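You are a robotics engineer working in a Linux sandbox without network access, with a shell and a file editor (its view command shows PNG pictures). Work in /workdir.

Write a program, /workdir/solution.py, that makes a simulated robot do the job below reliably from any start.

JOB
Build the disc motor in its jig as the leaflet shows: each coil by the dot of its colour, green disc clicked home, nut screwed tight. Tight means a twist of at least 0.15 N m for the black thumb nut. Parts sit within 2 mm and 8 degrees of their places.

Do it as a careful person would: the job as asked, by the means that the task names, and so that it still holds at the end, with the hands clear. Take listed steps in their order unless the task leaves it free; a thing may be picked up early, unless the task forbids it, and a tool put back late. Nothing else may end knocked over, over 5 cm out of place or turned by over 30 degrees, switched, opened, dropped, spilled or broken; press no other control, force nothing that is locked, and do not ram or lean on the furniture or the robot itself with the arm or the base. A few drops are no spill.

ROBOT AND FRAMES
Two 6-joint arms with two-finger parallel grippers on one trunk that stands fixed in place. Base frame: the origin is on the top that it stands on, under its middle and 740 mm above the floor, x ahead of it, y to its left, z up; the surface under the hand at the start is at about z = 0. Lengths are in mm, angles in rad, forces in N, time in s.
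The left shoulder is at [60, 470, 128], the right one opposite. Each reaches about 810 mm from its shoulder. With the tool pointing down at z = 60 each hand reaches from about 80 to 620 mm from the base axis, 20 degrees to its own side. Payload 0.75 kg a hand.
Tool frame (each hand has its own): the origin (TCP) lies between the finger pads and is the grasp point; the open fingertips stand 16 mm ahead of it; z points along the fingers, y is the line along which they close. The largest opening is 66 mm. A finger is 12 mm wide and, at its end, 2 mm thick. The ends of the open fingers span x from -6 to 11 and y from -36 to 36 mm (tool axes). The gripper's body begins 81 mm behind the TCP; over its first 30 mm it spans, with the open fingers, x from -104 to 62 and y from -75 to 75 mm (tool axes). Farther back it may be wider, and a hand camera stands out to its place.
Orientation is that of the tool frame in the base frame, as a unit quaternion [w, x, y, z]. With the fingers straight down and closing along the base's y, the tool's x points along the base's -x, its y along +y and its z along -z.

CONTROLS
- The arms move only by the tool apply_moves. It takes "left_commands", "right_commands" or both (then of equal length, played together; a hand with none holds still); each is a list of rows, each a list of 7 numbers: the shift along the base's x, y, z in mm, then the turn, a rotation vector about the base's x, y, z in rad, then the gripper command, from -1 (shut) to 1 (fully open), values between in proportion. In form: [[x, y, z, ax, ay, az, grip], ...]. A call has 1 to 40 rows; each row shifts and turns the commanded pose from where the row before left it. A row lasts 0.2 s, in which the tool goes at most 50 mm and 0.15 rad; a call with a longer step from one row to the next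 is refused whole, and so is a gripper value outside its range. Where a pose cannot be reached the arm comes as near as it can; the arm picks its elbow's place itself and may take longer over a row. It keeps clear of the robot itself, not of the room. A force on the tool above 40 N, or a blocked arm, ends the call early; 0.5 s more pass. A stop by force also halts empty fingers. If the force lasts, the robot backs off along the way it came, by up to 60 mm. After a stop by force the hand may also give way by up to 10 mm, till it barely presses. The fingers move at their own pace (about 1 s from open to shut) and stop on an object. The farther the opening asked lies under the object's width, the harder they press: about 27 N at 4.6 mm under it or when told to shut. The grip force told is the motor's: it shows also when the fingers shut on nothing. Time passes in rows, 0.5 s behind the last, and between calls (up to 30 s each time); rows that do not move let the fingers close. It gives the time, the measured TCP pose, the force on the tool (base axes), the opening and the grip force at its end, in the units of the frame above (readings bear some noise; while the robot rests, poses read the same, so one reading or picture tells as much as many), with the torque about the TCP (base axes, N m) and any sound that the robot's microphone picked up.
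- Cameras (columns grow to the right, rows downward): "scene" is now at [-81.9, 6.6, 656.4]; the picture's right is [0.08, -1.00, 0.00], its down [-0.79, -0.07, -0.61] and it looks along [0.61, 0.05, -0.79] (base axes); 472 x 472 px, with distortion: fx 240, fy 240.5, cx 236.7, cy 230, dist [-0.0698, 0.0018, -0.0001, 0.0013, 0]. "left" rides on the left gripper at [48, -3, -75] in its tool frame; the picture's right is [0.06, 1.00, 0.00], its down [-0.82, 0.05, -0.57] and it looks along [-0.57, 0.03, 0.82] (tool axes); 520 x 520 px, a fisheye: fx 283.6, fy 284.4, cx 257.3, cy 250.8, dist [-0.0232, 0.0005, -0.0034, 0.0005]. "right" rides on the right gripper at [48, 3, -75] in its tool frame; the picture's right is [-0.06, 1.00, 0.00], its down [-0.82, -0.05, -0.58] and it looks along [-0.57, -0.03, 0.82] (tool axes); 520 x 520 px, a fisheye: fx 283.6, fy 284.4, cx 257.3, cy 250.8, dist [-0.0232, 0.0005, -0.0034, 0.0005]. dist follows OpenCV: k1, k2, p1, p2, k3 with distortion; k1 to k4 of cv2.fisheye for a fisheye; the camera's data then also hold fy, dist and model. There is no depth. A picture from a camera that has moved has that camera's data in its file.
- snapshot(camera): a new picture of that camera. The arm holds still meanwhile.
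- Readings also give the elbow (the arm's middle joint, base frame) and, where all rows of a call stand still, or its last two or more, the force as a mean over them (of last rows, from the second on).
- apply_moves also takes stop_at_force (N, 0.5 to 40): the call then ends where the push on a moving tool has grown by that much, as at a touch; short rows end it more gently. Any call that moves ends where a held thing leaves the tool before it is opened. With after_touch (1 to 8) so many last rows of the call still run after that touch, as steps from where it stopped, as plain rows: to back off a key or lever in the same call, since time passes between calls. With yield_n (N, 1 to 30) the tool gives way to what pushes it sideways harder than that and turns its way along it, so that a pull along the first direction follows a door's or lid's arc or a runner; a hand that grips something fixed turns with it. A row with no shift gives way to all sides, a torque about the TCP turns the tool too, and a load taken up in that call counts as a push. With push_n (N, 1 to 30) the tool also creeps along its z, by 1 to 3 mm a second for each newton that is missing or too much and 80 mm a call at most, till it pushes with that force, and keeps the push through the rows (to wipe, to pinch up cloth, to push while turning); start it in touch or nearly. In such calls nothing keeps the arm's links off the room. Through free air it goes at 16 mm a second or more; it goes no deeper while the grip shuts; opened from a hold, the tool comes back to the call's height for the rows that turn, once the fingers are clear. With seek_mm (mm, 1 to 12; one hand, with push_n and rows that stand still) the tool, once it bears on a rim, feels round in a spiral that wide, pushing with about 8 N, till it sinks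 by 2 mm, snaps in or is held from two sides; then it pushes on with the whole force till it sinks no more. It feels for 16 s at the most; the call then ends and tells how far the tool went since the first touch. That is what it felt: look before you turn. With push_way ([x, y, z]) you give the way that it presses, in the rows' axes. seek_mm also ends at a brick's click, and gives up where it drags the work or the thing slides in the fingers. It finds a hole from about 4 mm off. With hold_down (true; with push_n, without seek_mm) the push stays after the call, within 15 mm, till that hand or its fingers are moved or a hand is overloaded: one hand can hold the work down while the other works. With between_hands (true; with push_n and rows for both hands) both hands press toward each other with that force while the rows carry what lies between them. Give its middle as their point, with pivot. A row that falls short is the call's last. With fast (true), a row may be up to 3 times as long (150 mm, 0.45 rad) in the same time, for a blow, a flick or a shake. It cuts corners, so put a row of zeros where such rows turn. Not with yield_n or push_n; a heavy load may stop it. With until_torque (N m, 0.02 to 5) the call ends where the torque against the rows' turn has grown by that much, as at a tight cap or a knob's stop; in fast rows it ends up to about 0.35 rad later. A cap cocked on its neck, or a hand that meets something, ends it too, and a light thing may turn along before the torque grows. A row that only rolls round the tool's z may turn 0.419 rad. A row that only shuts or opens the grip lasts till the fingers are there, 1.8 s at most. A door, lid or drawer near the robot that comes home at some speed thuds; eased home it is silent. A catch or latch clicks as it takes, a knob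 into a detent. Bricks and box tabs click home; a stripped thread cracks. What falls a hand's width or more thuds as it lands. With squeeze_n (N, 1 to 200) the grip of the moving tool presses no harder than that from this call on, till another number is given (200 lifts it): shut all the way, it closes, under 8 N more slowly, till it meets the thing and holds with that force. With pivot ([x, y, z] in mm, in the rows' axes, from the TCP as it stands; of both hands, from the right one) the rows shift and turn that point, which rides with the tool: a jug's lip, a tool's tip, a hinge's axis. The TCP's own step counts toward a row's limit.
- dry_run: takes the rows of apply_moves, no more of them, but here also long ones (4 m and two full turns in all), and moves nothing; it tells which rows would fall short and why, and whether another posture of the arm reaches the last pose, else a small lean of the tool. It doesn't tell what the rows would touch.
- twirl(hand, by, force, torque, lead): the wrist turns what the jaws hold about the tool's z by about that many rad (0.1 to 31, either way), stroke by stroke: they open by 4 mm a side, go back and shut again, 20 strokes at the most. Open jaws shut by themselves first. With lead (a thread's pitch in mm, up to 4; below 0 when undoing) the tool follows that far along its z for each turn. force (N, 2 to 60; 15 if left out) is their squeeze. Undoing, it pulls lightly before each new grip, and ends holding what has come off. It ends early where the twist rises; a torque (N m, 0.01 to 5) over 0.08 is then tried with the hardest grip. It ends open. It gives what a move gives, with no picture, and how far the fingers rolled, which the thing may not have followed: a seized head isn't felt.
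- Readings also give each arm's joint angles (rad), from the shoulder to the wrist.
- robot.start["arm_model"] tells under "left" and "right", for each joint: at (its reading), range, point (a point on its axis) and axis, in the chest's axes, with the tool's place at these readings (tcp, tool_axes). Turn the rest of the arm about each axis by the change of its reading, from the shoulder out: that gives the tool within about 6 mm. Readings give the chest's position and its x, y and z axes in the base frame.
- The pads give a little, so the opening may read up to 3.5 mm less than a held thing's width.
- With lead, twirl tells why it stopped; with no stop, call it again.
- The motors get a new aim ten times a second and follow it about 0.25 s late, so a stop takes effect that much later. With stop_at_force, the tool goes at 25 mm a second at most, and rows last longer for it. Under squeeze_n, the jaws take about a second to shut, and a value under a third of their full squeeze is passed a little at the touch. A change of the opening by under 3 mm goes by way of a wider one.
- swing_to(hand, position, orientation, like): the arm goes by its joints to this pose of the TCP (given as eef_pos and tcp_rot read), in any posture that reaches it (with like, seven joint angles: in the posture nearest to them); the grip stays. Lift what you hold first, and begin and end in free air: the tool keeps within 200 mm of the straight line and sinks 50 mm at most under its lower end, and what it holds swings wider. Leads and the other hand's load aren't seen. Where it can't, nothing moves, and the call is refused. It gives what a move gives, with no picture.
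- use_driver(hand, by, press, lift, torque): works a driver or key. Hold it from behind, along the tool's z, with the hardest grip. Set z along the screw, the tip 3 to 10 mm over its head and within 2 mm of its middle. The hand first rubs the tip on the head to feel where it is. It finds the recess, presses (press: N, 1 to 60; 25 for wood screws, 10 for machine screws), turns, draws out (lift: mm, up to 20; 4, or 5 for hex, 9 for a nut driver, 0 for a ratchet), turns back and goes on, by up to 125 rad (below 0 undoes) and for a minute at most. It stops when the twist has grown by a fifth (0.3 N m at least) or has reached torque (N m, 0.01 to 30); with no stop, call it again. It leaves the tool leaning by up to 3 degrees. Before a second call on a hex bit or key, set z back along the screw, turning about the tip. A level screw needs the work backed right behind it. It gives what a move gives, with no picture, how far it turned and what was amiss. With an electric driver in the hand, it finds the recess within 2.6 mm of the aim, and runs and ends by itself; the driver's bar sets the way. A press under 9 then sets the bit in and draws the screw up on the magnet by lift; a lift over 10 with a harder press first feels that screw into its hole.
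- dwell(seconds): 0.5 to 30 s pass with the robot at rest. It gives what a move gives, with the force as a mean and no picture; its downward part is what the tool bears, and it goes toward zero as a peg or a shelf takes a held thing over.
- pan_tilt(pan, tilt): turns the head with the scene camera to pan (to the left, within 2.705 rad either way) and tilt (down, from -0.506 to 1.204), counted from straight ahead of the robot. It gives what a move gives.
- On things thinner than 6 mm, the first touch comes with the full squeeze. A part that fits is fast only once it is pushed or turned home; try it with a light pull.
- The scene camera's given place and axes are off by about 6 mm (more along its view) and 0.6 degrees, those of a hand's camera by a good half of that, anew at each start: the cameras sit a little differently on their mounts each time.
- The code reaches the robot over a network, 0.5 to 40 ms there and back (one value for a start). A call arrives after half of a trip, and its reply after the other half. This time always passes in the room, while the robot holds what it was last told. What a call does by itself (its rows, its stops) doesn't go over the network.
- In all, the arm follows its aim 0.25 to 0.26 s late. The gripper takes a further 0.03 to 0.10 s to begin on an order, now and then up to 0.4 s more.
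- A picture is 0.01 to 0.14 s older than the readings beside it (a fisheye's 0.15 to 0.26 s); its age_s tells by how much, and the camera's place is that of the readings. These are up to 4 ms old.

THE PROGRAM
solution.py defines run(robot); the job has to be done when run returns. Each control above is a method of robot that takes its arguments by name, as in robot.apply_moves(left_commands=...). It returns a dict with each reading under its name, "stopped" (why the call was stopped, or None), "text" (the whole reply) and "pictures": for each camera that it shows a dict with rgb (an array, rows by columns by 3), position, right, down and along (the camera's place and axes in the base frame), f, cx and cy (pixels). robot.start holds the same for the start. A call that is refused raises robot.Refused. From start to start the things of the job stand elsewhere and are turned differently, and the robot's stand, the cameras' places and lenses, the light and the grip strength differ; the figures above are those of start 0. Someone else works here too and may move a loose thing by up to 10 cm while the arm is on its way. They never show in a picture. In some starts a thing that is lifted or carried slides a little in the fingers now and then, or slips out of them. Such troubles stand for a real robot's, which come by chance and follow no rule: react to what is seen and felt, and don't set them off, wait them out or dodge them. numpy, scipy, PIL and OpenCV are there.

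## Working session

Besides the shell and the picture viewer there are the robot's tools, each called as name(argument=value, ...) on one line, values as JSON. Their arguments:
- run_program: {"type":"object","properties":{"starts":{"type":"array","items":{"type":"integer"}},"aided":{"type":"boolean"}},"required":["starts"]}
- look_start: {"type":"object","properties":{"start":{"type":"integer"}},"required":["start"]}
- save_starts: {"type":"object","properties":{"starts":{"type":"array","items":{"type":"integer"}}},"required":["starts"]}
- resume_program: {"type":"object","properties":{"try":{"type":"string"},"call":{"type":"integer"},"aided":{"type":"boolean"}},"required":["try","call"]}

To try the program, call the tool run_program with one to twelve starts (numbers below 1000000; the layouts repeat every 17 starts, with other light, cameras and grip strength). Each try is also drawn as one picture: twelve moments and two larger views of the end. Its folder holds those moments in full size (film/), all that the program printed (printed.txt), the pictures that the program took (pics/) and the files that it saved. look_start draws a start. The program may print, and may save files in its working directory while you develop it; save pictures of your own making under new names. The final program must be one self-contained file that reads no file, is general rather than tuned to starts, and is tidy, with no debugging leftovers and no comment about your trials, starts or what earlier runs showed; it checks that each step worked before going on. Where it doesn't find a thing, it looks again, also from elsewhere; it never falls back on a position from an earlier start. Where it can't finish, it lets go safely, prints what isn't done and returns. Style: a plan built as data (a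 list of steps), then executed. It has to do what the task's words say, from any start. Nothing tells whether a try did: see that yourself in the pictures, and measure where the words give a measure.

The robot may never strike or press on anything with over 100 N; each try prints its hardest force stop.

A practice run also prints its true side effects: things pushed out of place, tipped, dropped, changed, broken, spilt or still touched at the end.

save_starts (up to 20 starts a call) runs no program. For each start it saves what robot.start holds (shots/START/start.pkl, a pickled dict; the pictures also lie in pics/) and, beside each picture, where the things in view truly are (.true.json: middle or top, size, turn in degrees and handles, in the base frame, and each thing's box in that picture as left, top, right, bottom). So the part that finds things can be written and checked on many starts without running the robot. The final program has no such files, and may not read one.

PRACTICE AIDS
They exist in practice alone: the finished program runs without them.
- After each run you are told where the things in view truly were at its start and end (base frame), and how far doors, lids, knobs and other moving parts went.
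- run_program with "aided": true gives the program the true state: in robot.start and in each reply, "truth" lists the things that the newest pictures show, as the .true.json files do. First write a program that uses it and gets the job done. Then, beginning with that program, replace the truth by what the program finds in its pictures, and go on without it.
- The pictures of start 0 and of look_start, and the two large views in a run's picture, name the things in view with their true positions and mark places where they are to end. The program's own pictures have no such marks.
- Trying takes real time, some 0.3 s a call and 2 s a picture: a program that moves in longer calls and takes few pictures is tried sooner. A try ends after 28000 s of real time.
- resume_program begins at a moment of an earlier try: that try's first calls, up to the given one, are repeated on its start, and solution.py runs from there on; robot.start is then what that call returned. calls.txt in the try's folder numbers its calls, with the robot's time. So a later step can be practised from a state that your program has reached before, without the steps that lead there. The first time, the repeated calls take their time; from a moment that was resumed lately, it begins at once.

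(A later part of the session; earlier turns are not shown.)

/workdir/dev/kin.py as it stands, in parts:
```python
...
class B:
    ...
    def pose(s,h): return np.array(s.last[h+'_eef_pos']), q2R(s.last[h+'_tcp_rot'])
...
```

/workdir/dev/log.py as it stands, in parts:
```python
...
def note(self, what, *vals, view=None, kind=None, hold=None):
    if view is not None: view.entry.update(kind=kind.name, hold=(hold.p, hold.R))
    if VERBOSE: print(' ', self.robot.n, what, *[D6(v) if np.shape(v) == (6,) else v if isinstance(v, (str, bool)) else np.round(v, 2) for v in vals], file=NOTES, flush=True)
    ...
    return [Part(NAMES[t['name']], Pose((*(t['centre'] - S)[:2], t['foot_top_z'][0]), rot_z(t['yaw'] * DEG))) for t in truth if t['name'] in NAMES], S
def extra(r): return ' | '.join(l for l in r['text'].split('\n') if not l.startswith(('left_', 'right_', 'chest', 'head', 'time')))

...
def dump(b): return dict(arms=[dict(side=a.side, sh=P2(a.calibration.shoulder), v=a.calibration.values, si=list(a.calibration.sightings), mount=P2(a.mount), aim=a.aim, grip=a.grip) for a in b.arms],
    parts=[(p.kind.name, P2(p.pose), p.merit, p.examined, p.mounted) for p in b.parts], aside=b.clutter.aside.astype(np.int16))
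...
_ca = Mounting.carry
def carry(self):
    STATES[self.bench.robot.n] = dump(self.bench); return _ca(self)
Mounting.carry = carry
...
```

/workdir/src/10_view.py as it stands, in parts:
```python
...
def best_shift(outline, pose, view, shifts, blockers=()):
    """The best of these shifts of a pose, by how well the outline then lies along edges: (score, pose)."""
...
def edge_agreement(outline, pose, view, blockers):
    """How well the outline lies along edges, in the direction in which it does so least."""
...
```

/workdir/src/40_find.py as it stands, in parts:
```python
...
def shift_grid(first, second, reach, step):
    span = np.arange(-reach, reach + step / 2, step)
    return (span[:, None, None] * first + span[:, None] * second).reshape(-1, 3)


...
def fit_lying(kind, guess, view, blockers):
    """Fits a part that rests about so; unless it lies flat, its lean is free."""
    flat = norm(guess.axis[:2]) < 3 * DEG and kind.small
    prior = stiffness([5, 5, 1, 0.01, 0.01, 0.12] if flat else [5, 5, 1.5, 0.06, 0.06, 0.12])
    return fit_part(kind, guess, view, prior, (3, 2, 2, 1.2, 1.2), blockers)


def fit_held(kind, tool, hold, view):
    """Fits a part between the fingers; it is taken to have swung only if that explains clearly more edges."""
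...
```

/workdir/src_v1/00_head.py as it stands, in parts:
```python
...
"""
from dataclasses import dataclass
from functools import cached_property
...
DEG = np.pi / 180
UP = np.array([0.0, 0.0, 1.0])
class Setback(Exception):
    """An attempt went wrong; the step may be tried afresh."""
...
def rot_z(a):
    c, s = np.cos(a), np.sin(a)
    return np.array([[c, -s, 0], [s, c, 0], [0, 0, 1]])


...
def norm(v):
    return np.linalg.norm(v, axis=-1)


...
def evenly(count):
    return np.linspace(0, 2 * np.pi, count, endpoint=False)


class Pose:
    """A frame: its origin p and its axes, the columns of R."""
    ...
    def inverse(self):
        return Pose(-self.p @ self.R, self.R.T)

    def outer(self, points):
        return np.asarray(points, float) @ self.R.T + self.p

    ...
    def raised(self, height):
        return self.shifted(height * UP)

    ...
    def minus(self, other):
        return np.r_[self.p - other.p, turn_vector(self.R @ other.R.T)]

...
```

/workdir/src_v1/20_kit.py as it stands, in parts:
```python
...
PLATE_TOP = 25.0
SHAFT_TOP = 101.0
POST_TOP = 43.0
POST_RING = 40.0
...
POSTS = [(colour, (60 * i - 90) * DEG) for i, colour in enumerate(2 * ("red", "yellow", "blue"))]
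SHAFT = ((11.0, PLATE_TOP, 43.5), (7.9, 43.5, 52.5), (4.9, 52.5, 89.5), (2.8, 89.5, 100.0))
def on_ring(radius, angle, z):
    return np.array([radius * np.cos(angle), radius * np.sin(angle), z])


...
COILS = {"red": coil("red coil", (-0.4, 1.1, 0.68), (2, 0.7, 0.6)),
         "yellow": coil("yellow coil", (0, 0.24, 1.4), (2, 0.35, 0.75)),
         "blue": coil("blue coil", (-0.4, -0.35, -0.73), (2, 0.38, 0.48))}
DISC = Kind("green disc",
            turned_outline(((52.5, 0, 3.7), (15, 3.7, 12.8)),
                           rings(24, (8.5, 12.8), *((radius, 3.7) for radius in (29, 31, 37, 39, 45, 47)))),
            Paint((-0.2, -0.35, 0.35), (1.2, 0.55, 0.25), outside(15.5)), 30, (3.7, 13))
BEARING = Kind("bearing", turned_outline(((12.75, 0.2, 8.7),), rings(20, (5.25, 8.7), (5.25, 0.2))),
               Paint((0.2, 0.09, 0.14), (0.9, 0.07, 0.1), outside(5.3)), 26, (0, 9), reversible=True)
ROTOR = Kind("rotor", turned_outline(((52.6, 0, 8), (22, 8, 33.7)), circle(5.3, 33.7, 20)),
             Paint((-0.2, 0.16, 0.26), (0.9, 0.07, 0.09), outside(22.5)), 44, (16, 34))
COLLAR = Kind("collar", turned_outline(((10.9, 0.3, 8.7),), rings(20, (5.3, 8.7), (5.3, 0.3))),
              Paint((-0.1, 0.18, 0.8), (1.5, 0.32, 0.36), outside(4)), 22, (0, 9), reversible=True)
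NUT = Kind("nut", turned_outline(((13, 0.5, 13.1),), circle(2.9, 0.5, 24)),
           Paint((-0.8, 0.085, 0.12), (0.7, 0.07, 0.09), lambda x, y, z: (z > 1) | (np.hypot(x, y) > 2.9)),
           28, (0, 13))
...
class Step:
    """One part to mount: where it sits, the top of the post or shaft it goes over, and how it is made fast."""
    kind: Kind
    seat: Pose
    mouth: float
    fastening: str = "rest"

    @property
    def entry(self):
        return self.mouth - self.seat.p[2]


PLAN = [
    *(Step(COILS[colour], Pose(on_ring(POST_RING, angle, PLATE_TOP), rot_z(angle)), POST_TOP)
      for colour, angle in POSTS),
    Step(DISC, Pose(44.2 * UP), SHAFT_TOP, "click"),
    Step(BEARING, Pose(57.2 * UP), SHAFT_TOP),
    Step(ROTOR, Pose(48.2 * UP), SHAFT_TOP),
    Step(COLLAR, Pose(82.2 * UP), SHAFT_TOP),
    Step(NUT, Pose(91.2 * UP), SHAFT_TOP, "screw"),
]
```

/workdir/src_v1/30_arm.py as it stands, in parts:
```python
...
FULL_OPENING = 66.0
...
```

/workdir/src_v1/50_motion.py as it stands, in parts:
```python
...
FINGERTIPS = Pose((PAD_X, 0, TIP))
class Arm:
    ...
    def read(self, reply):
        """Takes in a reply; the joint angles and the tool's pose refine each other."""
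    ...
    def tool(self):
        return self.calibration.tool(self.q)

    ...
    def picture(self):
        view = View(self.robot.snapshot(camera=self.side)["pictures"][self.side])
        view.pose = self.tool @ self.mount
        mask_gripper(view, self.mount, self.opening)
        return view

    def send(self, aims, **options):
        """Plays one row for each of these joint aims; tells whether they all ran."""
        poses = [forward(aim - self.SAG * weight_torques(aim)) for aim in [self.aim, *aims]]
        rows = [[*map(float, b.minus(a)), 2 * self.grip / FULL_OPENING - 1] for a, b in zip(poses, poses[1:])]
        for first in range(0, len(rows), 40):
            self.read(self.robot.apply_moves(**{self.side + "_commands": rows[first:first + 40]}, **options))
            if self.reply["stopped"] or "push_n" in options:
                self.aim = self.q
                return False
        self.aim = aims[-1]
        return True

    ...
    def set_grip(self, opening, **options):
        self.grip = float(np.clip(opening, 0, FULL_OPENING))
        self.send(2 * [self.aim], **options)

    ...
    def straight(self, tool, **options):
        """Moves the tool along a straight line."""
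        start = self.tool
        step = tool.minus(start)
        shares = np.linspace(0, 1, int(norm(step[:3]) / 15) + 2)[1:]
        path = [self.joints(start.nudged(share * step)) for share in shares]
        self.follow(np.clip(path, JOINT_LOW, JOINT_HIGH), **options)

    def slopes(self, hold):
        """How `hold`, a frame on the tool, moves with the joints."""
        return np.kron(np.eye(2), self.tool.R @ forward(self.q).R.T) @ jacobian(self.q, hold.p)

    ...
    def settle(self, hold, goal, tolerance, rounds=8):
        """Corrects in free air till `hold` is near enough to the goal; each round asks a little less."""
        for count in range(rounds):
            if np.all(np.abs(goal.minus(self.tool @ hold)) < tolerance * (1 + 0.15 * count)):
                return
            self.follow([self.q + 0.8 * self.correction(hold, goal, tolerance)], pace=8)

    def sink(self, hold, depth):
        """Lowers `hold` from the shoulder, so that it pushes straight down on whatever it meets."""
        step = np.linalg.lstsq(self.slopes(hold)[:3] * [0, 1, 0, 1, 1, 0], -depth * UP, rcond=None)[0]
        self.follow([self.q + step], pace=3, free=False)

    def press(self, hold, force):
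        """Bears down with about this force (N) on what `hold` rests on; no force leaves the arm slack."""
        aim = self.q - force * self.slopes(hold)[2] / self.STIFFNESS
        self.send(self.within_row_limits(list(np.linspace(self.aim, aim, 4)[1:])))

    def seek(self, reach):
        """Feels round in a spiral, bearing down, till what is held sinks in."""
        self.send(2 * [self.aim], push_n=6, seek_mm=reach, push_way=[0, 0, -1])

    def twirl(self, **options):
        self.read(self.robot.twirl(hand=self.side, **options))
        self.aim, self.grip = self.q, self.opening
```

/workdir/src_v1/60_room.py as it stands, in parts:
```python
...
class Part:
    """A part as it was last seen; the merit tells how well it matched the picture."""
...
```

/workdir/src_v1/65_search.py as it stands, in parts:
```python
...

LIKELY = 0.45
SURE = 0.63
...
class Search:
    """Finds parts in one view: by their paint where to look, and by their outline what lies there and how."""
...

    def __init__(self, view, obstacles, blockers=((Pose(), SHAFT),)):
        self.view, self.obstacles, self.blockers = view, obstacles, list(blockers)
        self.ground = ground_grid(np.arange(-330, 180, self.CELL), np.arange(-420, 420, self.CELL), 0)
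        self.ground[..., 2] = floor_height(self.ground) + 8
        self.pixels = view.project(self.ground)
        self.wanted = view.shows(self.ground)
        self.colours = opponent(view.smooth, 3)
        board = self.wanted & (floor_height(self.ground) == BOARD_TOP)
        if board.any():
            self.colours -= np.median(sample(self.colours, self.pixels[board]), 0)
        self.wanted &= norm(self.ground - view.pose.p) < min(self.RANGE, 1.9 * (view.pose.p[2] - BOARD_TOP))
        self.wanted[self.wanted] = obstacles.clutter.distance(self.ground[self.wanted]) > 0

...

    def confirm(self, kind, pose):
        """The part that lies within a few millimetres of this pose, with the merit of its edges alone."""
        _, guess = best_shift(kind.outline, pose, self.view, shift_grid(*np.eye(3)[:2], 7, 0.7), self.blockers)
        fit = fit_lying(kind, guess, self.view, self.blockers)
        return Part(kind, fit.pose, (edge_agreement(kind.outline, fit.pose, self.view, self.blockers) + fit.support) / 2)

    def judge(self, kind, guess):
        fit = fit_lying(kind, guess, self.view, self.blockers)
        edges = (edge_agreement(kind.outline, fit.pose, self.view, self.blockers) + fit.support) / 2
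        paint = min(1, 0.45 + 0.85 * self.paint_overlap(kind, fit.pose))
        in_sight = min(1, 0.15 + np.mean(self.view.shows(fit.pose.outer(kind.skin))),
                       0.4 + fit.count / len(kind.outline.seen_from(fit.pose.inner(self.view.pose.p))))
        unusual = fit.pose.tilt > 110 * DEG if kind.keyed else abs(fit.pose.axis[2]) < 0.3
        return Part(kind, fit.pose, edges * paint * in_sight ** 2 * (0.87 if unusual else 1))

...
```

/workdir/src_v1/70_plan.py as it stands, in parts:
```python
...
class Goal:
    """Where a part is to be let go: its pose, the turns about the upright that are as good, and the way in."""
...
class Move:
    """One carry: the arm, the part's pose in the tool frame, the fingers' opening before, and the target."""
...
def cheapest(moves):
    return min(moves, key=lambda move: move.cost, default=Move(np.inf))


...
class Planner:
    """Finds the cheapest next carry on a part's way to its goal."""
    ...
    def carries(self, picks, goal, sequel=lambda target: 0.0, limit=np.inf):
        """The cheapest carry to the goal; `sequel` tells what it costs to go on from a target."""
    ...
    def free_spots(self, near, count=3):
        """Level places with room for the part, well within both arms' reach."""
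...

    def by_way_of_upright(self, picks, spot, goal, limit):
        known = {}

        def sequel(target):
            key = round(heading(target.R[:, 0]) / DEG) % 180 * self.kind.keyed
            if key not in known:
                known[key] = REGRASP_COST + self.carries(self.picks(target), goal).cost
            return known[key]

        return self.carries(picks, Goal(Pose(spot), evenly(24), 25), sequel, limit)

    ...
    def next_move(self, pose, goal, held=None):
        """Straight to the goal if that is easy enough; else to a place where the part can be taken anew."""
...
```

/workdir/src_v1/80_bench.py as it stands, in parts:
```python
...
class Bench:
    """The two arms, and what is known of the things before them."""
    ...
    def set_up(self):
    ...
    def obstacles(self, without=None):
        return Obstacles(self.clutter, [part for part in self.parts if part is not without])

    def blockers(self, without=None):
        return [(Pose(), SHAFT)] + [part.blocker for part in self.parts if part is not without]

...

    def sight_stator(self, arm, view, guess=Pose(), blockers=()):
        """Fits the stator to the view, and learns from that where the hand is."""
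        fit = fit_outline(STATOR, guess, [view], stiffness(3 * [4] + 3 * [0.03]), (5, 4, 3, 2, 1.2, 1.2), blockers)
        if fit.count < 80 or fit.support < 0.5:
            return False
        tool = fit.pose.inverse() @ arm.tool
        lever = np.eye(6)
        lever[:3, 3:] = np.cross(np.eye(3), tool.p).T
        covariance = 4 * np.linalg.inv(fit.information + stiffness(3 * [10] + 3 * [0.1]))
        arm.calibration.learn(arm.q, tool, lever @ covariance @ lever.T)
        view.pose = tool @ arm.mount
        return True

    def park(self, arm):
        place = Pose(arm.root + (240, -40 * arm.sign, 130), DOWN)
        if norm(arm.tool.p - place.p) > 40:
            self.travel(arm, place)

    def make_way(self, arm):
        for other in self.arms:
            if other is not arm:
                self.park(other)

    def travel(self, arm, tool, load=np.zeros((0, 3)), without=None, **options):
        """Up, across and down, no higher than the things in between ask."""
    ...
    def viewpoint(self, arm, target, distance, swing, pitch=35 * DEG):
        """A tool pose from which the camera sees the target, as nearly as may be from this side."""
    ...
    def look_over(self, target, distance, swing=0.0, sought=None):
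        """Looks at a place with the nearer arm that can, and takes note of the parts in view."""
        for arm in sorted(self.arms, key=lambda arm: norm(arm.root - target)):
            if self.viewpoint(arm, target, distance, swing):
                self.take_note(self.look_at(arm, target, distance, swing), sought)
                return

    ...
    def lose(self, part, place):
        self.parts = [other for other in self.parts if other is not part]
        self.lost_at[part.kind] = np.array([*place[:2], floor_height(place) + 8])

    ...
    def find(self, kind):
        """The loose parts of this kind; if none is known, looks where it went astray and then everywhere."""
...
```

```bash
cd /workdir && cat > dev/ed.py <<'E'
def sub(p,old,new):
    p='/workdir/'+p; s=open(p).read(); assert s.count(old)==1,(p,old,s.count(old)); open(p,'w').write(s.replace(old,new))
def between(p,a,b,new):
    p='/workdir/'+p; s=open(p).read(); i=s.index(a); j=s.index(b,i) if b else len(s); open(p,'w').write(s[:i]+new+s[j:])
E
cat > src/90_fit.py <<'E'
# ---------------------------------------------------------------- mounting a part

ROUGHLY = np.array([1.2, 1.2, 4, 0.025, 0.025, 0.03])
CLOSELY = np.array([0.7, 0.7, 2.5, 0.02, 0.02, 0.025])
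FINELY = np.array([0.4, 0.4, 2.2, 0.014, 0.014, 0.016])
CARRIES_PER_STEP = 14
NUT_TORQUE = 0.25
NUT_PITCH = 1.0


class Mounting:
    """The work on one step of the plan."""

    def __init__(self, bench, step):
        self.bench, self.step, self.kind = bench, step, step.kind
        self.goal = Goal(step.seat, evenly(2 if step.kind.keyed else 24), step.entry + 12, True, step.kind is NUT)
        self.arm = self.part = self.hold = None

    def carry_out(self):
        trouble = Setback("it could not be brought into a good grip")
        for _ in range(CARRIES_PER_STEP):
            parts = self.bench.find(self.kind)
            try:
                if self.carry(parts):
                    return
            except Setback as setback:
                self.bench.note('SETBACK', str(setback))
                trouble = setback
                self.recover()
        raise trouble

    def carry(self, parts):
        """Moves the handiest part once: onto its seat if it can be held for that, else to a better place."""
        moves = [(self.planner(part).next_move(part.pose, self.goal), part) for part in parts]
        move, self.part = min(moves, key=lambda pair: pair[0].cost)
        if not move.arm:
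            raise Setback("there is no way to take it as it lies")
        self.arm = move.arm
        self.bench.note('==', self.kind.name, move.arm.side, move.cost, 'slant', 180 - move.hold.tilt / DEG, move.final, move.target.p)
        self.take(move)
        move = self.planner(self.part).next_move(self.part.pose, self.goal, Move(0, self.arm, self.hold))
        if not move.arm:
            raise Setback("there is no way to go on with it as it is held")
        if not move.final:
            self.set_down(move.target)
            return False
        self.thread_on(move.target)
        {"rest": self.let_go, "click": self.click, "screw": self.screw}[self.step.fastening]()
        self.check_seat(move.target)
        return True

    def planner(self, part):
        return Planner(self.bench.arms, self.bench.obstacles(part), self.kind)

    @property
    def held(self):
        return self.arm.tool @ self.hold

    def recover(self):
        """Sets the part down if it is still held; else lifts the hand clear and looks at the place."""
        if self.hold:
            with suppress(Setback):
                self.arm.rise(20)
                self.inspect()
                move = self.planner(self.part).put_aside(Move(0, self.arm, self.hold), self.part.middle)
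                self.set_down(move.target or self.part.pose)
                return
        place = self.part.middle
        if self.hold:
            place = self.held.p
            self.let_go()
        self.bench.lose(self.part, place)
        self.bench.look_over(self.bench.lost_at[self.kind], 200)

    def take(self, move):
        """Grips the part and lifts it a little."""
        bench, arm, kind, part = self.bench, self.arm, self.kind, self.part
        hover = np.ptp(part.pose.outer(kind.skin)[:, 2]) + 16 if kind.small else np.ptp(kind.grip_levels) + 18
        bench.make_way(arm)
        arm.grip = move.opening
        bench.travel(arm, part.pose.raised(hover) @ move.hold.inverse(), rest=2)
        view = arm.picture()
        seen = Search(view, bench.obstacles(part), bench.blockers(part)).confirm(kind, part.pose)
        bench.note('hover', seen.pose.minus(part.pose), seen.merit, view=view, kind=kind, hold=arm.tool.inverse() @ seen.pose)
        if seen.merit < PRESENT:
            raise Setback("it is no longer where it was seen")
        part.pose = seen.pose
        arm.settle(move.hold, part.pose.raised(hover - 8), ROUGHLY)
        arm.straight(part.pose.raised(5) @ move.hold.inverse(), pace=6)
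        arm.settle(move.hold, part.pose.raised(5), CLOSELY)
        for _ in range(2):
            short = (arm.tool @ move.hold).p[2] - part.pose.p[2]
            if short > -0.5:
                arm.sink(move.hold, min(short, 8) + 2)
        bench.note('at part', (arm.tool @ move.hold).minus(part.pose))
        self.hold = arm.tool.inverse() @ part.pose
        arm.set_grip(0)
        self.check_grip()
        arm.rise(22)
        self.inspect()

    def check_grip(self):
        if abs(self.arm.opening + 2.5 - self.kind.grip_width) > 6:
            raise Setback("it is not between the fingers")

    def inspect(self):
        """Sees how the part sits in the fingers."""
        self.check_grip()
        view = self.arm.picture()
        fit = fit_held(self.kind, self.arm.tool, self.hold, view)
        self.bench.note('held', (self.arm.tool.inverse() @ fit.pose).minus(self.hold), fit.support, self.arm.opening, view=view, kind=self.kind, hold=self.arm.tool.inverse() @ fit.pose)
        if fit.support > PRESENT:
            self.hold = self.arm.tool.inverse() @ fit.pose
        return view

    def bring(self, target):
        self.bench.travel(self.arm, target @ self.hold.inverse(), self.hold.outer(self.kind.skin), self.part, rest=2)
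        return self.inspect()

    def let_go(self):
        arm, self.hold = self.arm, None
        arm.press(FINGERTIPS, 0)
        arm.set_grip(arm.opening + 9)
        arm.rise(32)

    def set_down(self, target):
        arm, part = self.arm, self.part
        self.bring(target.raised(18))
        arm.straight(target.raised(6) @ self.hold.inverse(), pace=8)
        arm.settle(self.hold, target.raised(6), ROUGHLY)
        arm.sink(self.hold, self.held.p[2] - target.p[2] + 3)
        self.bench.note('down', self.held.minus(target))
        part.pose, part.examined = Pose((*self.held.p[:2], target.p[2]), target.R), True
        self.let_go()

    def thread_on(self, seat):
        """Slides the held part over its post or the shaft, as far down as it goes freely."""
        bench, arm, entry = self.bench, self.arm, self.step.entry
        taken = self.hold
        for _ in range(3):
            view = self.bring(seat.raised(entry + 12))
            slid = self.hold.minus(taken)
            if norm(slid[:3]) > 4 or norm(slid[3:]) > 5 * DEG:
                raise Setback("it slid in the fingers")
            if self.kind.keyed:
                bench.sight_stator(arm, view, Pose(), [*bench.blockers(self.part), Part(self.kind, self.held).blocker])
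            arm.straight(seat.raised(entry + 5) @ self.hold.inverse(), pace=6)
            arm.settle(self.hold, seat.raised(entry + 5), FINELY)
            bench.note('settled', self.held.minus(seat))
            if self.slide_down(seat):
                return
            arm.rise(self.step.mouth + 10 - self.held.p[2])
        raise Setback("it does not go down to its seat")

    def slide_down(self, seat):
        """Goes down stage by stage, and feels round for the way on wherever the part bears before it is guided."""
        def height():
            self.bench.note('   at', self.held.minus(seat))
            return self.held.p[2] - seat.p[2]

        arm, step, level, seeks = self.arm, self.step, self.step.entry, 2
        arm.sink(self.hold, height() - level + 6)
        while (now := height()) > 3:
            if now < level - 2.5 and step.fastening != "screw":
                if now > 11:
                    arm.straight(seat.raised(max(now - 12, 5)) @ self.hold.inverse(), pace=5, free=False)
                else:
                    arm.sink(self.hold, now + 2)
            elif now < step.guided:
                break
            elif seeks:
                seeks -= 1
                arm.seek(3)
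                self.bench.note('SEEK', extra(arm.reply))
                self.check_grip()
            else:
                return False
            level = now
        arm.press(self.hold, 6)
        self.inspect()
        return height() < step.guided + 1

    def click(self):
        for force in (10, 16, 24):
            self.arm.press(self.hold, force)
            self.bench.note('click', force, self.arm.heard_snap, self.held.p)
            if self.arm.heard_snap:
                self.let_go()
                return
        raise Setback("it does not click home")

    def screw(self):
        for _ in range(6):
            self.arm.twirl(by=30, force=20, torque=NUT_TORQUE, lead=NUT_PITCH)
            self.bench.note('twirl', extra(self.arm.reply), self.held.p, self.held.tilt / DEG, self.arm.reply[self.arm.side + '_moment'], self.arm.opening, self.arm.reply['time'], self.arm.q)
            self.arm.picture(); self.bench.note('true', str([t for t in self.arm.robot.last.get('truth', []) if 'nut' in t['name']]))
            if _ and self.arm.reply["stopped"]:
                break
        self.let_go()

    def check_seat(self, seat):
        """Sees that the part has stayed on its seat."""
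        bench, part = self.bench, self.part
        view = self.arm.picture()
        search = Search(view, bench.obstacles(part), bench.blockers(part))
        seen = max((search.confirm(self.kind, seat.raised(height), 1.5) for height in np.arange(0, 21, 2.5)),
                   key=lambda seen: seen.merit)
        bench.note('check', seen.pose.minus(seat), seen.merit, view=view, kind=self.kind, hold=self.arm.tool.inverse() @ seen.pose)
        part.pose, part.merit, part.mounted = seat, 1.0, True


def run(robot):
    bench, pending = Bench(robot), list(PLAN)
    try:
        bench.set_up()
        while pending:
            Mounting(bench, pending[0]).carry_out()
            pending.pop(0)
        print("The motor is built and its nut is tight.")
    except Setback as setback:
        print(f"Stopped at the {pending[0].kind.name}: {setback}.")
        print("Not done:", ", ".join(step.kind.name for step in pending))
    for arm in bench.arms:
        with suppress(Setback):
            bench.park(arm)
E
python - <<'E'
exec(open('/workdir/dev/ed.py').read())
sub('src/00_head.py','from dataclasses','from contextlib import suppress\nfrom dataclasses')
sub('src/20_kit.py','''    """One part to mount: where it sits, the top of the post or shaft it goes over, and how it is made fast."""
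    kind: Kind
    seat: Pose
    mouth: float
''','''    """One part to mount.

    It goes over a post or the shaft, whose top is the mouth.  From the `guided` height above its
    seat downward it can no longer miss its way.
    """
    kind: Kind
    seat: Pose
    mouth: float
    guided: float
''')
between('src/20_kit.py','PLAN = [',None,'''PLAN = [
    *(Step(COILS[colour], Pose(on_ring(POST_RING, angle, PLATE_TOP), rot_z(angle)), POST_TOP, 14)
      for colour, angle in POSTS),
    Step(DISC, Pose(44.2 * UP), SHAFT_TOP, 4, "click"),
    Step(BEARING, Pose(57.2 * UP), SHAFT_TOP, 12),
    Step(ROTOR, Pose(48.2 * UP), SHAFT_TOP, 8),
    Step(COLLAR, Pose(82.2 * UP), SHAFT_TOP, 4),
    Step(NUT, Pose(91.2 * UP), SHAFT_TOP, 7.2, "screw"),
]
''')
between('src/65_search.py','    def confirm(','        paint = min(1,','''    def fit(self, kind, guess):
        fit = fit_lying(kind, guess, self.view, self.blockers)
        return fit, (edge_agreement(kind.outline, fit.pose, self.view, self.blockers) + fit.support) / 2

    def confirm(self, kind, pose, reach=7):
        """The part that lies within a few millimetres of this pose, with the merit of its edges alone."""
        _, guess = best_shift(kind.outline, pose, self.view, shift_grid(*np.eye(3)[:2], reach, 0.7), self.blockers)
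        fit, edges = self.fit(kind, guess)
        return Part(kind, fit.pose, edges)

    def judge(self, kind, guess):
        fit, edges = self.fit(kind, guess)
''')
sub('src/65_search.py','LIKELY = 0.45','PRESENT = 0.3\nLIKELY = 0.45')
sub('src/65_search.py','''blockers=((Pose(), SHAFT),)):
        self.view, self.obstacles, self.blockers = view, obstacles, list(blockers)''','''blockers=()):
        self.view, self.obstacles, self.blockers = view, obstacles, [(Pose(), SHAFT), *blockers]''')
sub('src/80_bench.py','return [(Pose(), SHAFT)] + [part','return [part')
sub('src/80_bench.py','''            if self.viewpoint(arm, target, distance, swing):
''','''            with suppress(Setback):
''')
sub('src/50_motion.py','''            self.read(self.robot.apply_moves(**{self.side + "_commands": rows[first:first + 40]}, **options))
''','''            self.order(self.robot.apply_moves, **{self.side + "_commands": rows[first:first + 40]}, **options)
''')
sub('src/50_motion.py','''    def send(self''','''    def order(self, control, **arguments):
        try:
            self.read(control(**arguments))
        except self.robot.Refused as refusal:
            raise Setback(f"the robot refused a move ({refusal})") from refusal

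    def send(self''')
sub('src/50_motion.py','''        self.read(self.robot.twirl(hand=self.side, **options))
        self.aim, self.grip = self.q, self.opening''','''        self.order(self.robot.twirl, hand=self.side, **options)
        self.aim, self.grip = self.q, FULL_OPENING''')
sub('src/50_motion.py','''    def slopes(self''','''    def rise(self, height):
        self.straight(self.tool.raised(height), pace=10, rest=2)

    def slopes(self''')
sub('src/70_plan.py','''    def by_way_of_upright(''','''    def put_aside(self, held, near):
        return cheapest(self.carries([held], Goal(Pose(spot), evenly(24), 25)) for spot in self.free_spots(near))

    def by_way_of_upright(''')
sub('dev/log.py','''def carry(self):
    STATES[self.bench.robot.n] = dump(self.bench); return _ca(self)''','''def carry(self, parts):
    STATES[self.bench.robot.n] = dump(self.bench); return _ca(self, parts)''')
sub('dev/log.py',"'chest', 'head', 'time')","'chest', 'head', 'time', 'left joints', 'right joints')")
E
python dev/build.py log.py
```

```text
1776 lines
```

run_program(starts=[7,9,5], aided=true)

```text
start 7: the program ran to its end; ended at 710 s after 356 calls; force stops 0; side effects: none; picture: runs/025_start7/film.png
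truly, at the start (base frame, mm): red motor coil middle [409.0, 14.0, 25.0], turned 50.0 degrees; yellow motor coil middle [204.0, 129.0, 25.0], turned 90.0 degrees; blue motor coil middle [355.0, 45.0, 25.0], turned -173.0 degrees; red motor coil middle [286.0, 102.0, 25.0], turned 57.0 degrees; yellow motor coil middle [211.0, -3.0, 25.0], turned 77.0 degrees; blue motor coil middle [428.0, 122.0, 25.0], turned 155.0 degrees; steel thrust bearing middle [187.0, -45.0, 20.0], turned 89.0 degrees; motor rotor middle [381.0, -240.0, 32.0], turned -90.0 degrees; brass collar middle [225.0, 177.0, 20.0], turned -15.0 degrees; green contact disc middle [173.0, -242.0, 22.0], turned -108.0 degrees; black thumb nut middle [382.0, 194.0, 22.0], turned 47.0 degrees; motor stator middle [309.0, -75.0, 58.0], turned -90.0 degrees; motor board middle [309.0, -75.0, 12.0], turned -90.0 degrees; motor leaflet middle [569.0, -73.0, 133.0], turned -88.0 degrees; blue work shirt middle [276.0, 387.0, 44.0], its own corners (two of the hem, then the upper outer ends) [[183.0, 380.0, 3.0], [286.0, 405.0, 2.0], [195.0, 264.0, 12.0], [208.0, 447.0, 1.0]], the middle of its top edge [384.0, 356.0, 5.0], 12% lying open
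truly, at the end (base frame, mm): red motor coil middle [309.0, -114.0, 35.0], turned 89.0 degrees; yellow motor coil middle [343.0, -94.0, 35.0], turned 150.0 degrees; yellow motor coil middle [275.0, -54.0, 35.0], turned -30.0 degrees; blue motor coil middle [274.0, -95.0, 35.0], turned 30.0 degrees; motor rotor middle [310.0, -74.0, 65.0], turned -60.0 degrees; brass collar middle [309.0, -75.0, 87.0], turned -86.0 degrees; green contact disc middle [309.0, -74.0, 51.0], turned -48.0 degrees; black thumb nut middle [309.0, -74.0, 99.0], turned 15.0 degrees; blue work shirt middle [276.0, 387.0, 44.0], its own corners (two of the hem, then the upper outer ends) [[183.0, 380.0, 3.0], [286.0, 405.0, 2.0], [195.0, 264.0, 12.0], [208.0, 447.0, 1.0]], the middle of its top edge [384.0, 356.0, 5.0], 12% lying open; grey work shirt middle [288.0, -521.0, 46.0], its own corners (two of the hem, then the upper outer ends) [[383.0, -563.0, 2.0], [354.0, -545.0, 2.0], [385.0, -482.0, 31.0], [383.0, -494.0, 4.0]], the middle of its top edge [230.0, -499.0, 80.0], 12% lying open; motor stator middle [309.0, -74.0, 58.0], turned -90.0 degrees; motor board middle [309.0, -75.0, 12.0], turned -90.0 degrees
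The motor is built and its nut is tight.
1344 s;  ; seeks 5

start 9: the program ran to its end; ended at 1068 s after 579 calls; force stops 1, the hardest at 46 N; side effects: none; picture: runs/025_start9/film.png
truly, at the start (base frame, mm): red motor coil middle [453.0, 16.0, 25.0], turned 88.0 degrees; yellow motor coil middle [258.0, 103.0, 25.0], turned 88.0 degrees; blue motor coil middle [340.0, 79.0, 25.0], turned 123.0 degrees; red motor coil middle [305.0, 149.0, 25.0], turned -33.0 degrees; yellow motor coil middle [244.0, -19.0, 25.0], turned 122.0 degrees; blue motor coil middle [454.0, 128.0, 25.0], turned -73.0 degrees; steel thrust bearing middle [456.0, 65.0, 20.0], turned -2.0 degrees; motor rotor middle [431.0, -240.0, 32.0], turned -90.0 degrees; brass collar middle [208.0, 103.0, 5.0], turned 165.0 degrees; green contact disc middle [245.0, -289.0, 22.0], turned 176.0 degrees; black thumb nut middle [394.0, 168.0, 22.0], turned 162.0 degrees; motor stator middle [359.0, -75.0, 58.0], turned -90.0 degrees; motor board middle [359.0, -75.0, 12.0], turned -90.0 degrees; blue work shirt middle [326.0, 388.0, 44.0], its own corners (two of the hem, then the upper outer ends) [[233.0, 380.0, 3.0], [336.0, 405.0, 2.0], [245.0, 264.0, 12.0], [258.0, 447.0, 1.0]], the middle of its top edge [434.0, 356.0, 5.0], 12% lying open; motor leaflet middle [627.0, -53.0, 133.0], turned -87.0 degrees
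truly, at the end (base frame, mm): red motor coil middle [359.0, -115.0, 35.0], turned -90.0 degrees; blue motor coil middle [324.0, -95.0, 35.0], turned 31.0 degrees; red motor coil middle [359.0, -35.0, 35.0], turned -90.0 degrees; yellow motor coil middle [394.0, -95.0, 35.0], turned -30.0 degrees; motor rotor middle [358.0, -75.0, 65.0], turned -116.0 degrees; brass collar middle [358.0, -75.0, 87.0], turned -173.0 degrees; green contact disc middle [359.0, -75.0, 51.0], turned 102.0 degrees; black thumb nut middle [359.0, -75.0, 99.0], turned 90.0 degrees; blue work shirt middle [326.0, 388.0, 44.0], its own corners (two of the hem, then the upper outer ends) [[233.0, 380.0, 3.0], [336.0, 405.0, 2.0], [245.0, 264.0, 12.0], [258.0, 447.0, 1.0]], the middle of its top edge [434.0, 356.0, 5.0], 12% lying open; grey work shirt middle [338.0, -521.0, 46.0], its own corners (two of the hem, then the upper outer ends) [[433.0, -563.0, 2.0], [404.0, -545.0, 2.0], [435.0, -482.0, 31.0], [433.0, -494.0, 4.0]], the middle of its top edge [280.0, -499.0, 80.0], 12% lying open; motor stator middle [359.0, -75.0, 58.0], turned -90.0 degrees; motor board middle [359.0, -75.0, 12.0], turned -90.0 degrees
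The motor is built and its nut is tight.
1880 s; 173 SETBACK it slid in the fingers; 393 SETBACK there is no way to go on with it as it; 410 SETBACK there is no way to go on with it as it; 432 SETBACK there is no way to go on with it as it; 467 SETBACK there is no way to go on with it as it; 490 SETBACK there is no way to go on with it as it; 509 SETBACK there is no way to go on with it as it; 530 SETBACK there is no way to go on with it as it ; seeks 3

start 5: the program ran to its end; ended at 802 s after 404 calls; force stops 0; side effects: none; picture: runs/025_start5/film.png
truly, at the start (base frame, mm): red motor coil middle [454.0, 8.0, 25.0], turned -164.0 degrees; yellow motor coil middle [228.0, 140.0, 25.0], turned -174.0 degrees; blue motor coil middle [379.0, 36.0, 25.0], turned 17.0 degrees; red motor coil middle [332.0, 97.0, 25.0], turned 162.0 degrees; yellow motor coil middle [289.0, 45.0, 25.0], turned -90.0 degrees; blue motor coil middle [404.0, 81.0, 25.0], turned -109.0 degrees; steel thrust bearing middle [475.0, 161.0, 20.0], turned 3.0 degrees; motor rotor middle [353.0, -268.0, 32.0], turned 81.0 degrees; brass collar middle [198.0, 187.0, 5.0], turned -141.0 degrees; green contact disc middle [202.0, -235.0, 18.0], turned -89.0 degrees; black thumb nut middle [472.0, 246.0, 7.0], turned -71.0 degrees; motor stator middle [359.0, -75.0, 58.0], turned -90.0 degrees; motor board middle [359.0, -75.0, 12.0], turned -90.0 degrees; motor leaflet middle [622.0, -79.0, 133.0], turned -87.0 degrees; blue work shirt middle [326.0, 388.0, 44.0], its own corners (two of the hem, then the upper outer ends) [[233.0, 380.0, 3.0], [336.0, 405.0, 2.0], [245.0, 264.0, 12.0], [258.0, 447.0, 1.0]], the middle of its top edge [434.0, 356.0, 5.0],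 12% lying open
truly, at the end (base frame, mm): red motor coil middle [360.0, -115.0, 35.0], turned -90.0 degrees; yellow motor coil middle [325.0, -55.0, 35.0], turned 150.0 degrees; yellow motor coil middle [394.0, -94.0, 35.0], turned -30.0 degrees; blue motor coil middle [325.0, -95.0, 35.0], turned -149.0 degrees; motor rotor middle [360.0, -75.0, 65.0], turned 67.0 degrees; brass collar middle [359.0, -75.0, 87.0], turned 134.0 degrees; green contact disc middle [360.0, -74.0, 51.0], turned 1.0 degrees; black thumb nut middle [360.0, -74.0, 99.0], turned -120.0 degrees; blue work shirt middle [326.0, 388.0, 44.0], its own corners (two of the hem, then the upper outer ends) [[233.0, 380.0, 3.0], [336.0, 405.0, 2.0], [245.0, 264.0, 12.0], [258.0, 447.0, 1.0]], the middle of its top edge [434.0, 356.0, 5.0], 12% lying open; grey work shirt middle [338.0, -521.0, 46.0], its own corners (two of the hem, then the upper outer ends) [[433.0, -563.0, 2.0], [404.0, -545.0, 2.0], [435.0, -482.0, 31.0], [433.0, -494.0, 4.0]], the middle of its top edge [280.0, -499.0, 80.0], 12% lying open; motor stator middle [360.0, -74.0, 58.0], turned -90.0 degrees; motor board middle [359.0, -75.0, 12.0], turned -90.0 degrees
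The motor is built and its nut is tight.
1459 s; 181 SETBACK it is no longer where it was seen; 284 SETBACK the right arm was stopped on its way ; seeks 5
```

```bash
cd /workdir; for r in runs/025_*; do echo $r; grep -E "STEP|==|SETBACK|SEEK|twirl|true|check" $r/notes.txt | cut -c1-250 | grep -v STEP; done
```

```text
runs/025_start5
  41 == red coil right 2.09 slant 24.0 True [  0. -40.  25.]
  72 check [-0.1  0.3  2.  -0.4  0.  -0.3] 0.67
  72 == yellow coil right 0.52 slant 12.0 True [ 34.6 -20.   25. ]
  99 check [ 0.6  1.   0.5  0.4  0.1 -0.2] 0.78
  99 == blue coil right 3.95 slant 34.0 True [34.6 20.  25. ]
  122 check [-0.6  1.1  0.6  0.3  0.1 -0.2] 0.77
  122 == red coil left 0.99 slant 24.0 True [ 0. 40. 25.]
  149 SEEK the left tool went since the first touch: [-0.7, 1.0, -16.4] | stopped in row 2 (left hand): it sank and bears again, or is held from two sides; the commanded pose is now the measured one
  155 check [-0.5  0.5  0.1  0.1 -0.   0.4] 0.8
  155 == yellow coil left 1.1 slant 24.0 True [-34.6  20.   25. ]
  172 SEEK the left tool went since the first touch: [-0.1, 0.6, -17.0] | stopped in row 2 (left hand): it sank and bears again, or is held from two sides; the commanded pose is now the measured one
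  178 check [ 0.1 -1.1  1.1  0.1  0.1  0. ] 0.79
  178 == blue coil right 2.65 slant 34.0 True [-34.6 -20.   25. ]
  181 SETBACK it is no longer where it was seen
  188 == blue coil right 0.94 slant 24.0 True [-34.6 -20.   25. ]
  209 SEEK the right tool went since the first touch: [0.4, 0.5, -16.4] | stopped in row 2 (right hand): it sank and bears again, or is held from two sides; the commanded pose is now the measured one
  215 check [ 0.7  0.5  0.2  0.1 -0.3  0.9] 0.76
  215 == green disc right 0.4 slant 12.0 True [ 0.   0.  44.2]
  243 check [ 0.5  0.8  0.4 -0.3 -0.   0. ] 0.78
  243 == bearing left 1.88 slant 34.0 True [ 0.   0.  57.2]
  265 SEEK the left tool went since the first touch: [-1.2, 2.5, -25.8] | stopped in row 2 (left hand): it sank and bears again, or is held from two sides; the commanded pose is now the measured one
  271 check [ 0.   0.5  1.1 -0.6 -0.1  0. ] 0.66
  271 == rotor right 0.16 slant 0.0 True [ 0.   0.  48.2]
  284 SETBACK the right arm was stopped on its way
  298 == rotor right 0.19 slant 0.0 True [ 0.   0.  48.2]
  322 check [-0.3 -0.   0.6 -0.1  0.3 -0. ] 0.78
  322 == collar left 2.33 slant 34.0 True [ 0.   0.  82.2]
  342 SEEK the left tool went since the first touch: [0.8, 2.1, -8.8] | stopped in row 2 (left hand): it sank and bears again, or is held from two sides; the commanded pose is now the measured one
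  348 check [-0.4  0.2  0.7 -0.3 -0.2 -0. ] 0.75
  348 == nut left 5.06 slant 0.0 False [-190.   90.    0.]
  368 == nut right 0.05 slant 0.0 True [ 0.   0.  91.2]
  394 twirl fingers rolled: 15.01 | strokes: 6 [-0.7 -1.6 91.3] 2.73 [-0.   0.1 -0. ] 66.0 675.1 [  0.9   0.6   1.2   2.2  85.6 144.3]
  395 true [{'name': 'black thumb nut', 'centre': [359.0, -76.0, 103.0], 'size': [28.0, 28.0, 14.0], 'yaw': 103.0, 'tilt': 0, 'foot_top_z': [96.0, 110.0]}]
  396 twirl fingers rolled: 15.882 | strokes: 6 [-1.6 -2.  90.1] 2.9 [ 0.  -0.1  0.1] 41.2 734.9 [  0.9   0.6   1.2   2.3  85.5 151.8]
  397 true [{'name': 'black thumb nut', 'centre': [359.0, -75.0, 100.0], 'size': [28.0, 28.0, 14.0], 'yaw': -84.0, 'tilt': 0, 'foot_top_z': [93.0, 107.0]}]
  398 twirl fingers rolled: 7.575 | strokes: 7 | stopped: the twist at the wrist rose to the torque asked for [-2.2  3.3 87.3] 2.64 [ 0.  0. -0.] 40.8 793.5 [  0.9   0.6   1.2   2.1  85.6 103. ]
  399 true [{'name': 'black thumb nut', 'centre': [360.0, -74.0, 99.0], 'size': [28.0, 28.0, 14.0], 'yaw': -120.0, 'tilt': 0, 'foot_top_z': [92.0, 106.0]}]
  403 check [-0.2  1.4  1.8  0.5  0.4  0. ] 0.65
runs/025_start7
  41 == red coil right 1.0 slant 24.0 True [  0. -40.  25.]
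  67 SEEK the right tool went since the first touch: [0.3, -0.8, -16.8] | stopped in row 2 (right hand): it sank and bears again, or is held from two sides; the commanded pose is now the measured one
  73 check [-0.2  0.5  0.   0.   0.1 -0.8] 0.81
  73 == yellow coil right 1.27 slant 24.0 True [ 34.6 -20.   25. ]
  97 SEEK the right tool went since the first touch: [-0.8, -2.2, -16.7] | stopped in row 2 (right hand): it sank and bears again, or is held from two sides; the commanded pose is now the measured one
  103 check [-1.1 -0.6  0.2  0.2  0.7 -0.3] 0.73
  103 == blue coil right 2.78 slant 12.0 True [34.6 20.  25. ]
  128 check [ 0.2  0.1 -0.  -0.2  0.1 -0.3] 0.84
  128 == red coil left 0.42 slant 12.0 True [ 0. 40. 25.]
  145 SEEK the left tool went since the first touch: [-0.5, 0.6, -16.1] | stopped in row 2 (left hand): it sank and bears again, or is held from two sides; the commanded pose is now the measured one
  151 check [-0.3  0.4  0.4 -0.2  0.1 -0.1] 0.75
  151 == yellow coil right 2.33 slant 12.0 True [-34.6  20.   25. ]
  175 check [-0.3 -0.2  0.7  0.2 -0.   0.3] 0.77
  175 == blue coil left 4.21 slant 34.0 True [-34.6 -20.   25. ]
  195 SEEK the left tool went since the first touch: [0.1, -0.3, -16.2] | stopped in row 2 (left hand): it sank and bears again, or is held from two sides; the commanded pose is now the measured one
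  201 check [ 0.6 -0.2  0.8 -0.1 -0.2 -0.3] 0.77
  201 == green disc right 0.32 slant 12.0 True [ 0.   0.  44.2]
  227 check [ 0.6 -0.2 -0.2  0.1 -0.2  0. ] 0.82
  227 == bearing right 0.0 slant 0.0 True [ 0.   0.  57.2]
  251 check [ 1.2  0.1 -0.5 -0.1  0.  -0. ] 0.7
  251 == rotor right 0.0 slant 0.0 True [ 0.   0.  48.2]
  279 check [ 0.8 -0.7  0.  -0.4  0.2 -0. ] 0.82
  279 == collar left 1.29 slant 24.0 True [ 0.   0.  82.2]
  300 SEEK the left tool went since the first touch: [1.2, 2.3, -9.0] | stopped in row 2 (left hand): it sank and bears again, or is held from two sides; the commanded pose is now the measured one
  306 check [-0.2  0.7  0.5 -0.1 -0.2 -0. ] 0.7
  306 == nut left 5.0 slant 0.0 False [-110.   80.   15.]
  323 == nut right 0.0 slant 0.0 True [ 0.   0.  91.2]
  346 twirl fingers rolled: 11.17 | strokes: 7 [ 0.1 -1.1 95.6] 2.48 [-0.1  0.   0. ] 66.0 561.5 [  1.    0.4   1.4   5.2  78.6 152.6]
  347 true [{'name': 'black thumb nut', 'centre': [309.0, -75.0, 103.0], 'size': [28.0, 28.0, 14.0], 'yaw': 92.0, 'tilt': 0, 'foot_top_z': [96.0, 110.0]}]
  348 twirl fingers rolled: 15.708 | strokes: 6 [-1.6 -0.4 89.5] 2.89 [-0.   0.1  0. ] 62.4 630.9 [  1.    0.4   1.4   5.6  77.8 153.6]
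  349 true [{'name': 'black thumb nut', 'centre': [309.0, -76.0, 101.0], 'size': [28.0, 28.0, 14.0], 'yaw': -82.0, 'tilt': 0, 'foot_top_z': [94.0, 108.0]}]
  350 twirl fingers rolled: 11.292 | strokes: 6 | stopped: the twist at the wrist rose to the torque asked for [-2.1  1.6 90.5] 4.12 [-0.  0. -0.] 66.0 701.6 [ 1.   0.4  1.4  5.8 79.4 80.5]
  351 true [{'name': 'black thumb nut', 'centre': [309.0, -74.0, 99.0], 'size': [28.0, 28.0, 14.0], 'yaw': 15.0, 'tilt': 0, 'foot_top_z': [92.0, 106.0]}]
  355 check [-1.2  1.1  3.5 -0.1 -0.   0. ] 0.64
runs/025_start9
  41 == red coil right 2.13 slant 24.0 True [  0. -40.  25.]
  67 SEEK the right tool went since the first touch: [0.5, 0.9, -0.1]
  73 check [ 0.9  1.6 -0.5  0.2  0.1 -0.2] 0.81
  73 == yellow coil right 0.29 slant 0.0 True [ 34.6 -20.   25. ]
  101 check [ 0.7  0.4 -0.2 -0.  -0.   0.1] 0.76
  101 == blue coil left 3.62 slant 34.0 True [34.6 20.  25. ]
  127 check [-0.6  0.1  0.5 -0.2 -0.1  0.9] 0.78
  127 == red coil left 1.1 slant 24.0 True [ 0. 40. 25.]
  154 check [-0.  -0.1  0.1  0.1 -0.2  0.2] 0.78
  154 == yellow coil right 1.13 slant 24.0 True [-34.6  20.   25. ]
  173 SETBACK it slid in the fingers
  182 == yellow coil right 0.3 slant 0.0 True [-34.6  20.   25. ]
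  209 check [ 0.6  0.6 -0.2 -0.  -0.1 -0.8] 0.73
  209 == blue coil right 3.66 slant 24.0 True [-34.6 -20.   25. ]
  236 check [-0.4  0.2  0.3 -0.  -0.2  0.4] 0.71
  236 == green disc right 0.37 slant 12.0 True [ 0.   0.  44.2]
  264 check [ 0.6  0.1 -0.1  0.1  0.4  0. ] 0.78
  264 == bearing left 1.88 slant 34.0 True [ 0.   0.  57.2]
  286 SEEK the left tool went since the first touch: [-2.7, 1.8, -33.7] | stopped in row 2 (left hand): it sank and bears again, or is held from two sides; the commanded pose is now the measured one
  292 check [ 0.1 -0.4  0.7 -0.6 -0.1 -0. ] 0.69
  292 == rotor right 0.07 slant 0.0 True [ 0.   0.  48.2]
  323 check [ 0.5 -0.6 -0.  -0.1  0.3  0. ] 0.74
  323 == collar right 3.5 slant 24.0 True [ 0.   0.  82.2]
  357 check [-0.7 -1.4  0.8 -0.3  0.   0. ] 0.64
  362 == nut left 5.01 slant 0.0 False [-190.   80.    0.]
  381 == nut right 0.01 slant 0.0 True [ 0.   0.  91.2]
  393 SETBACK there is no way to go on with it as it is held
  402 == nut right 0.01 slant 0.0 True [ 0.   0.  91.2]
  410 SETBACK there is no way to go on with it as it is held
  420 == nut right 0.01 slant 0.0 True [ 0.   0.  91.2]
  432 SETBACK there is no way to go on with it as it is held
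  442 == nut right 0.01 slant 0.0 True [ 0.   0.  91.2]
  458 == nut right 0.01 slant 0.0 True [ 0.   0.  91.2]
  467 SETBACK there is no way to go on with it as it is held
  478 == nut right 0.01 slant 0.0 True [ 0.   0.  91.2]
  490 SETBACK there is no way to go on with it as it is held
  499 == nut right 0.01 slant 0.0 True [ 0.   0.  91.2]
  509 SETBACK there is no way to go on with it as it is held
  519 == nut right 0.01 slant 0.0 True [ 0.   0.  91.2]
  530 SETBACK there is no way to go on with it as it is held
  543 == nut right 0.01 slant 0.0 True [ 0.   0.  91.2]
  562 SEEK the right tool went since the first touch: [-1.3, -2.9, -3.1] | stops so far: 1, the hardest at 46 N | stopped in row 2 (right hand): it sank and bears again, or is held from two sides; the commanded pose is now the measured one
  565 twirl stops so far: 1, the hardest at 46 N | fingers rolled: 6.824 | strokes: 7 [  1.9   0.4 105.4] 2.58 [0.1 0.1 0. ] 66.1 829.9 [  0.9   0.5   1.2   2.9  81.4 148.5]
  566 true [{'name': 'black thumb nut', 'centre': [360.0, -75.0, 104.0], 'size': [28.0, 28.0, 14.0], 'yaw': 66.0, 'tilt': 0, 'foot_top_z': [97.0, 111.0]}]
  567 twirl stops so far: 1, the hardest at 46 N | fingers rolled: 8.116 | strokes: 8 [-1.  -0.7 94.4] 2.63 [ 0.1 -0.   0.1] 40.9 895.7 [  0.9   0.5   1.3   2.9  79.1 145.4]
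  568 true [{'name': 'black thumb nut', 'centre': [359.0, -76.0, 103.0], 'size': [28.0, 28.0, 14.0], 'yaw': -37.0, 'tilt': 0, 'foot_top_z': [96.0, 110.0]}]
  569 twirl stops so far: 1, the hardest at 46 N | fingers rolled: 8.552 | strokes: 7 [-0.1 -0.3 89.5] 2.55 [-0.1  0.   0.1] 42.3 955.9 [  0.9   0.5   1.3   3.1  78.4 161.1]
  570 true [{'name': 'black thumb nut', 'centre': [359.0, -75.0, 101.0], 'size': [28.0, 28.0, 14.0], 'yaw': -158.0, 'tilt': 0, 'foot_top_z': [94.0, 108.0]}]
  571 twirl stops so far: 1, the hardest at 46 N | fingers rolled: 13.963 | strokes: 5 [-0.4  2.5 83.1] 3.18 [-0.  -0.   0.1] 66.1 1036.8 [  0.9   0.5   1.3   4.   77.6 149.2]
  572 true [{'name': 'black thumb nut', 'centre': [359.0, -76.0, 99.0], 'size': [28.0, 28.0, 14.0], 'yaw': 126.0, 'tilt': 0, 'foot_top_z': [92.0, 106.0]}]
  573 twirl stops so far: 1, the hardest at 46 N | fingers rolled: 0.401 | strokes: 2 | stopped: the twist at the wrist rose to the torque asked for [-2.  -1.4 83.2] 3.54 [-0. -0. -0.] 41.3 1059.7 [ 0.9  0.5  1.3  3.8 78.3  7.2]
  574 true [{'name': 'black thumb nut', 'centre': [359.0, -75.0, 99.0], 'size': [28.0, 28.0, 14.0], 'yaw': 90.0, 'tilt': 0, 'foot_top_z': [92.0, 106.0]}]
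  578 check [-1.4 -1.4  2.4  0.2 -0.4  0. ] 0.64
```

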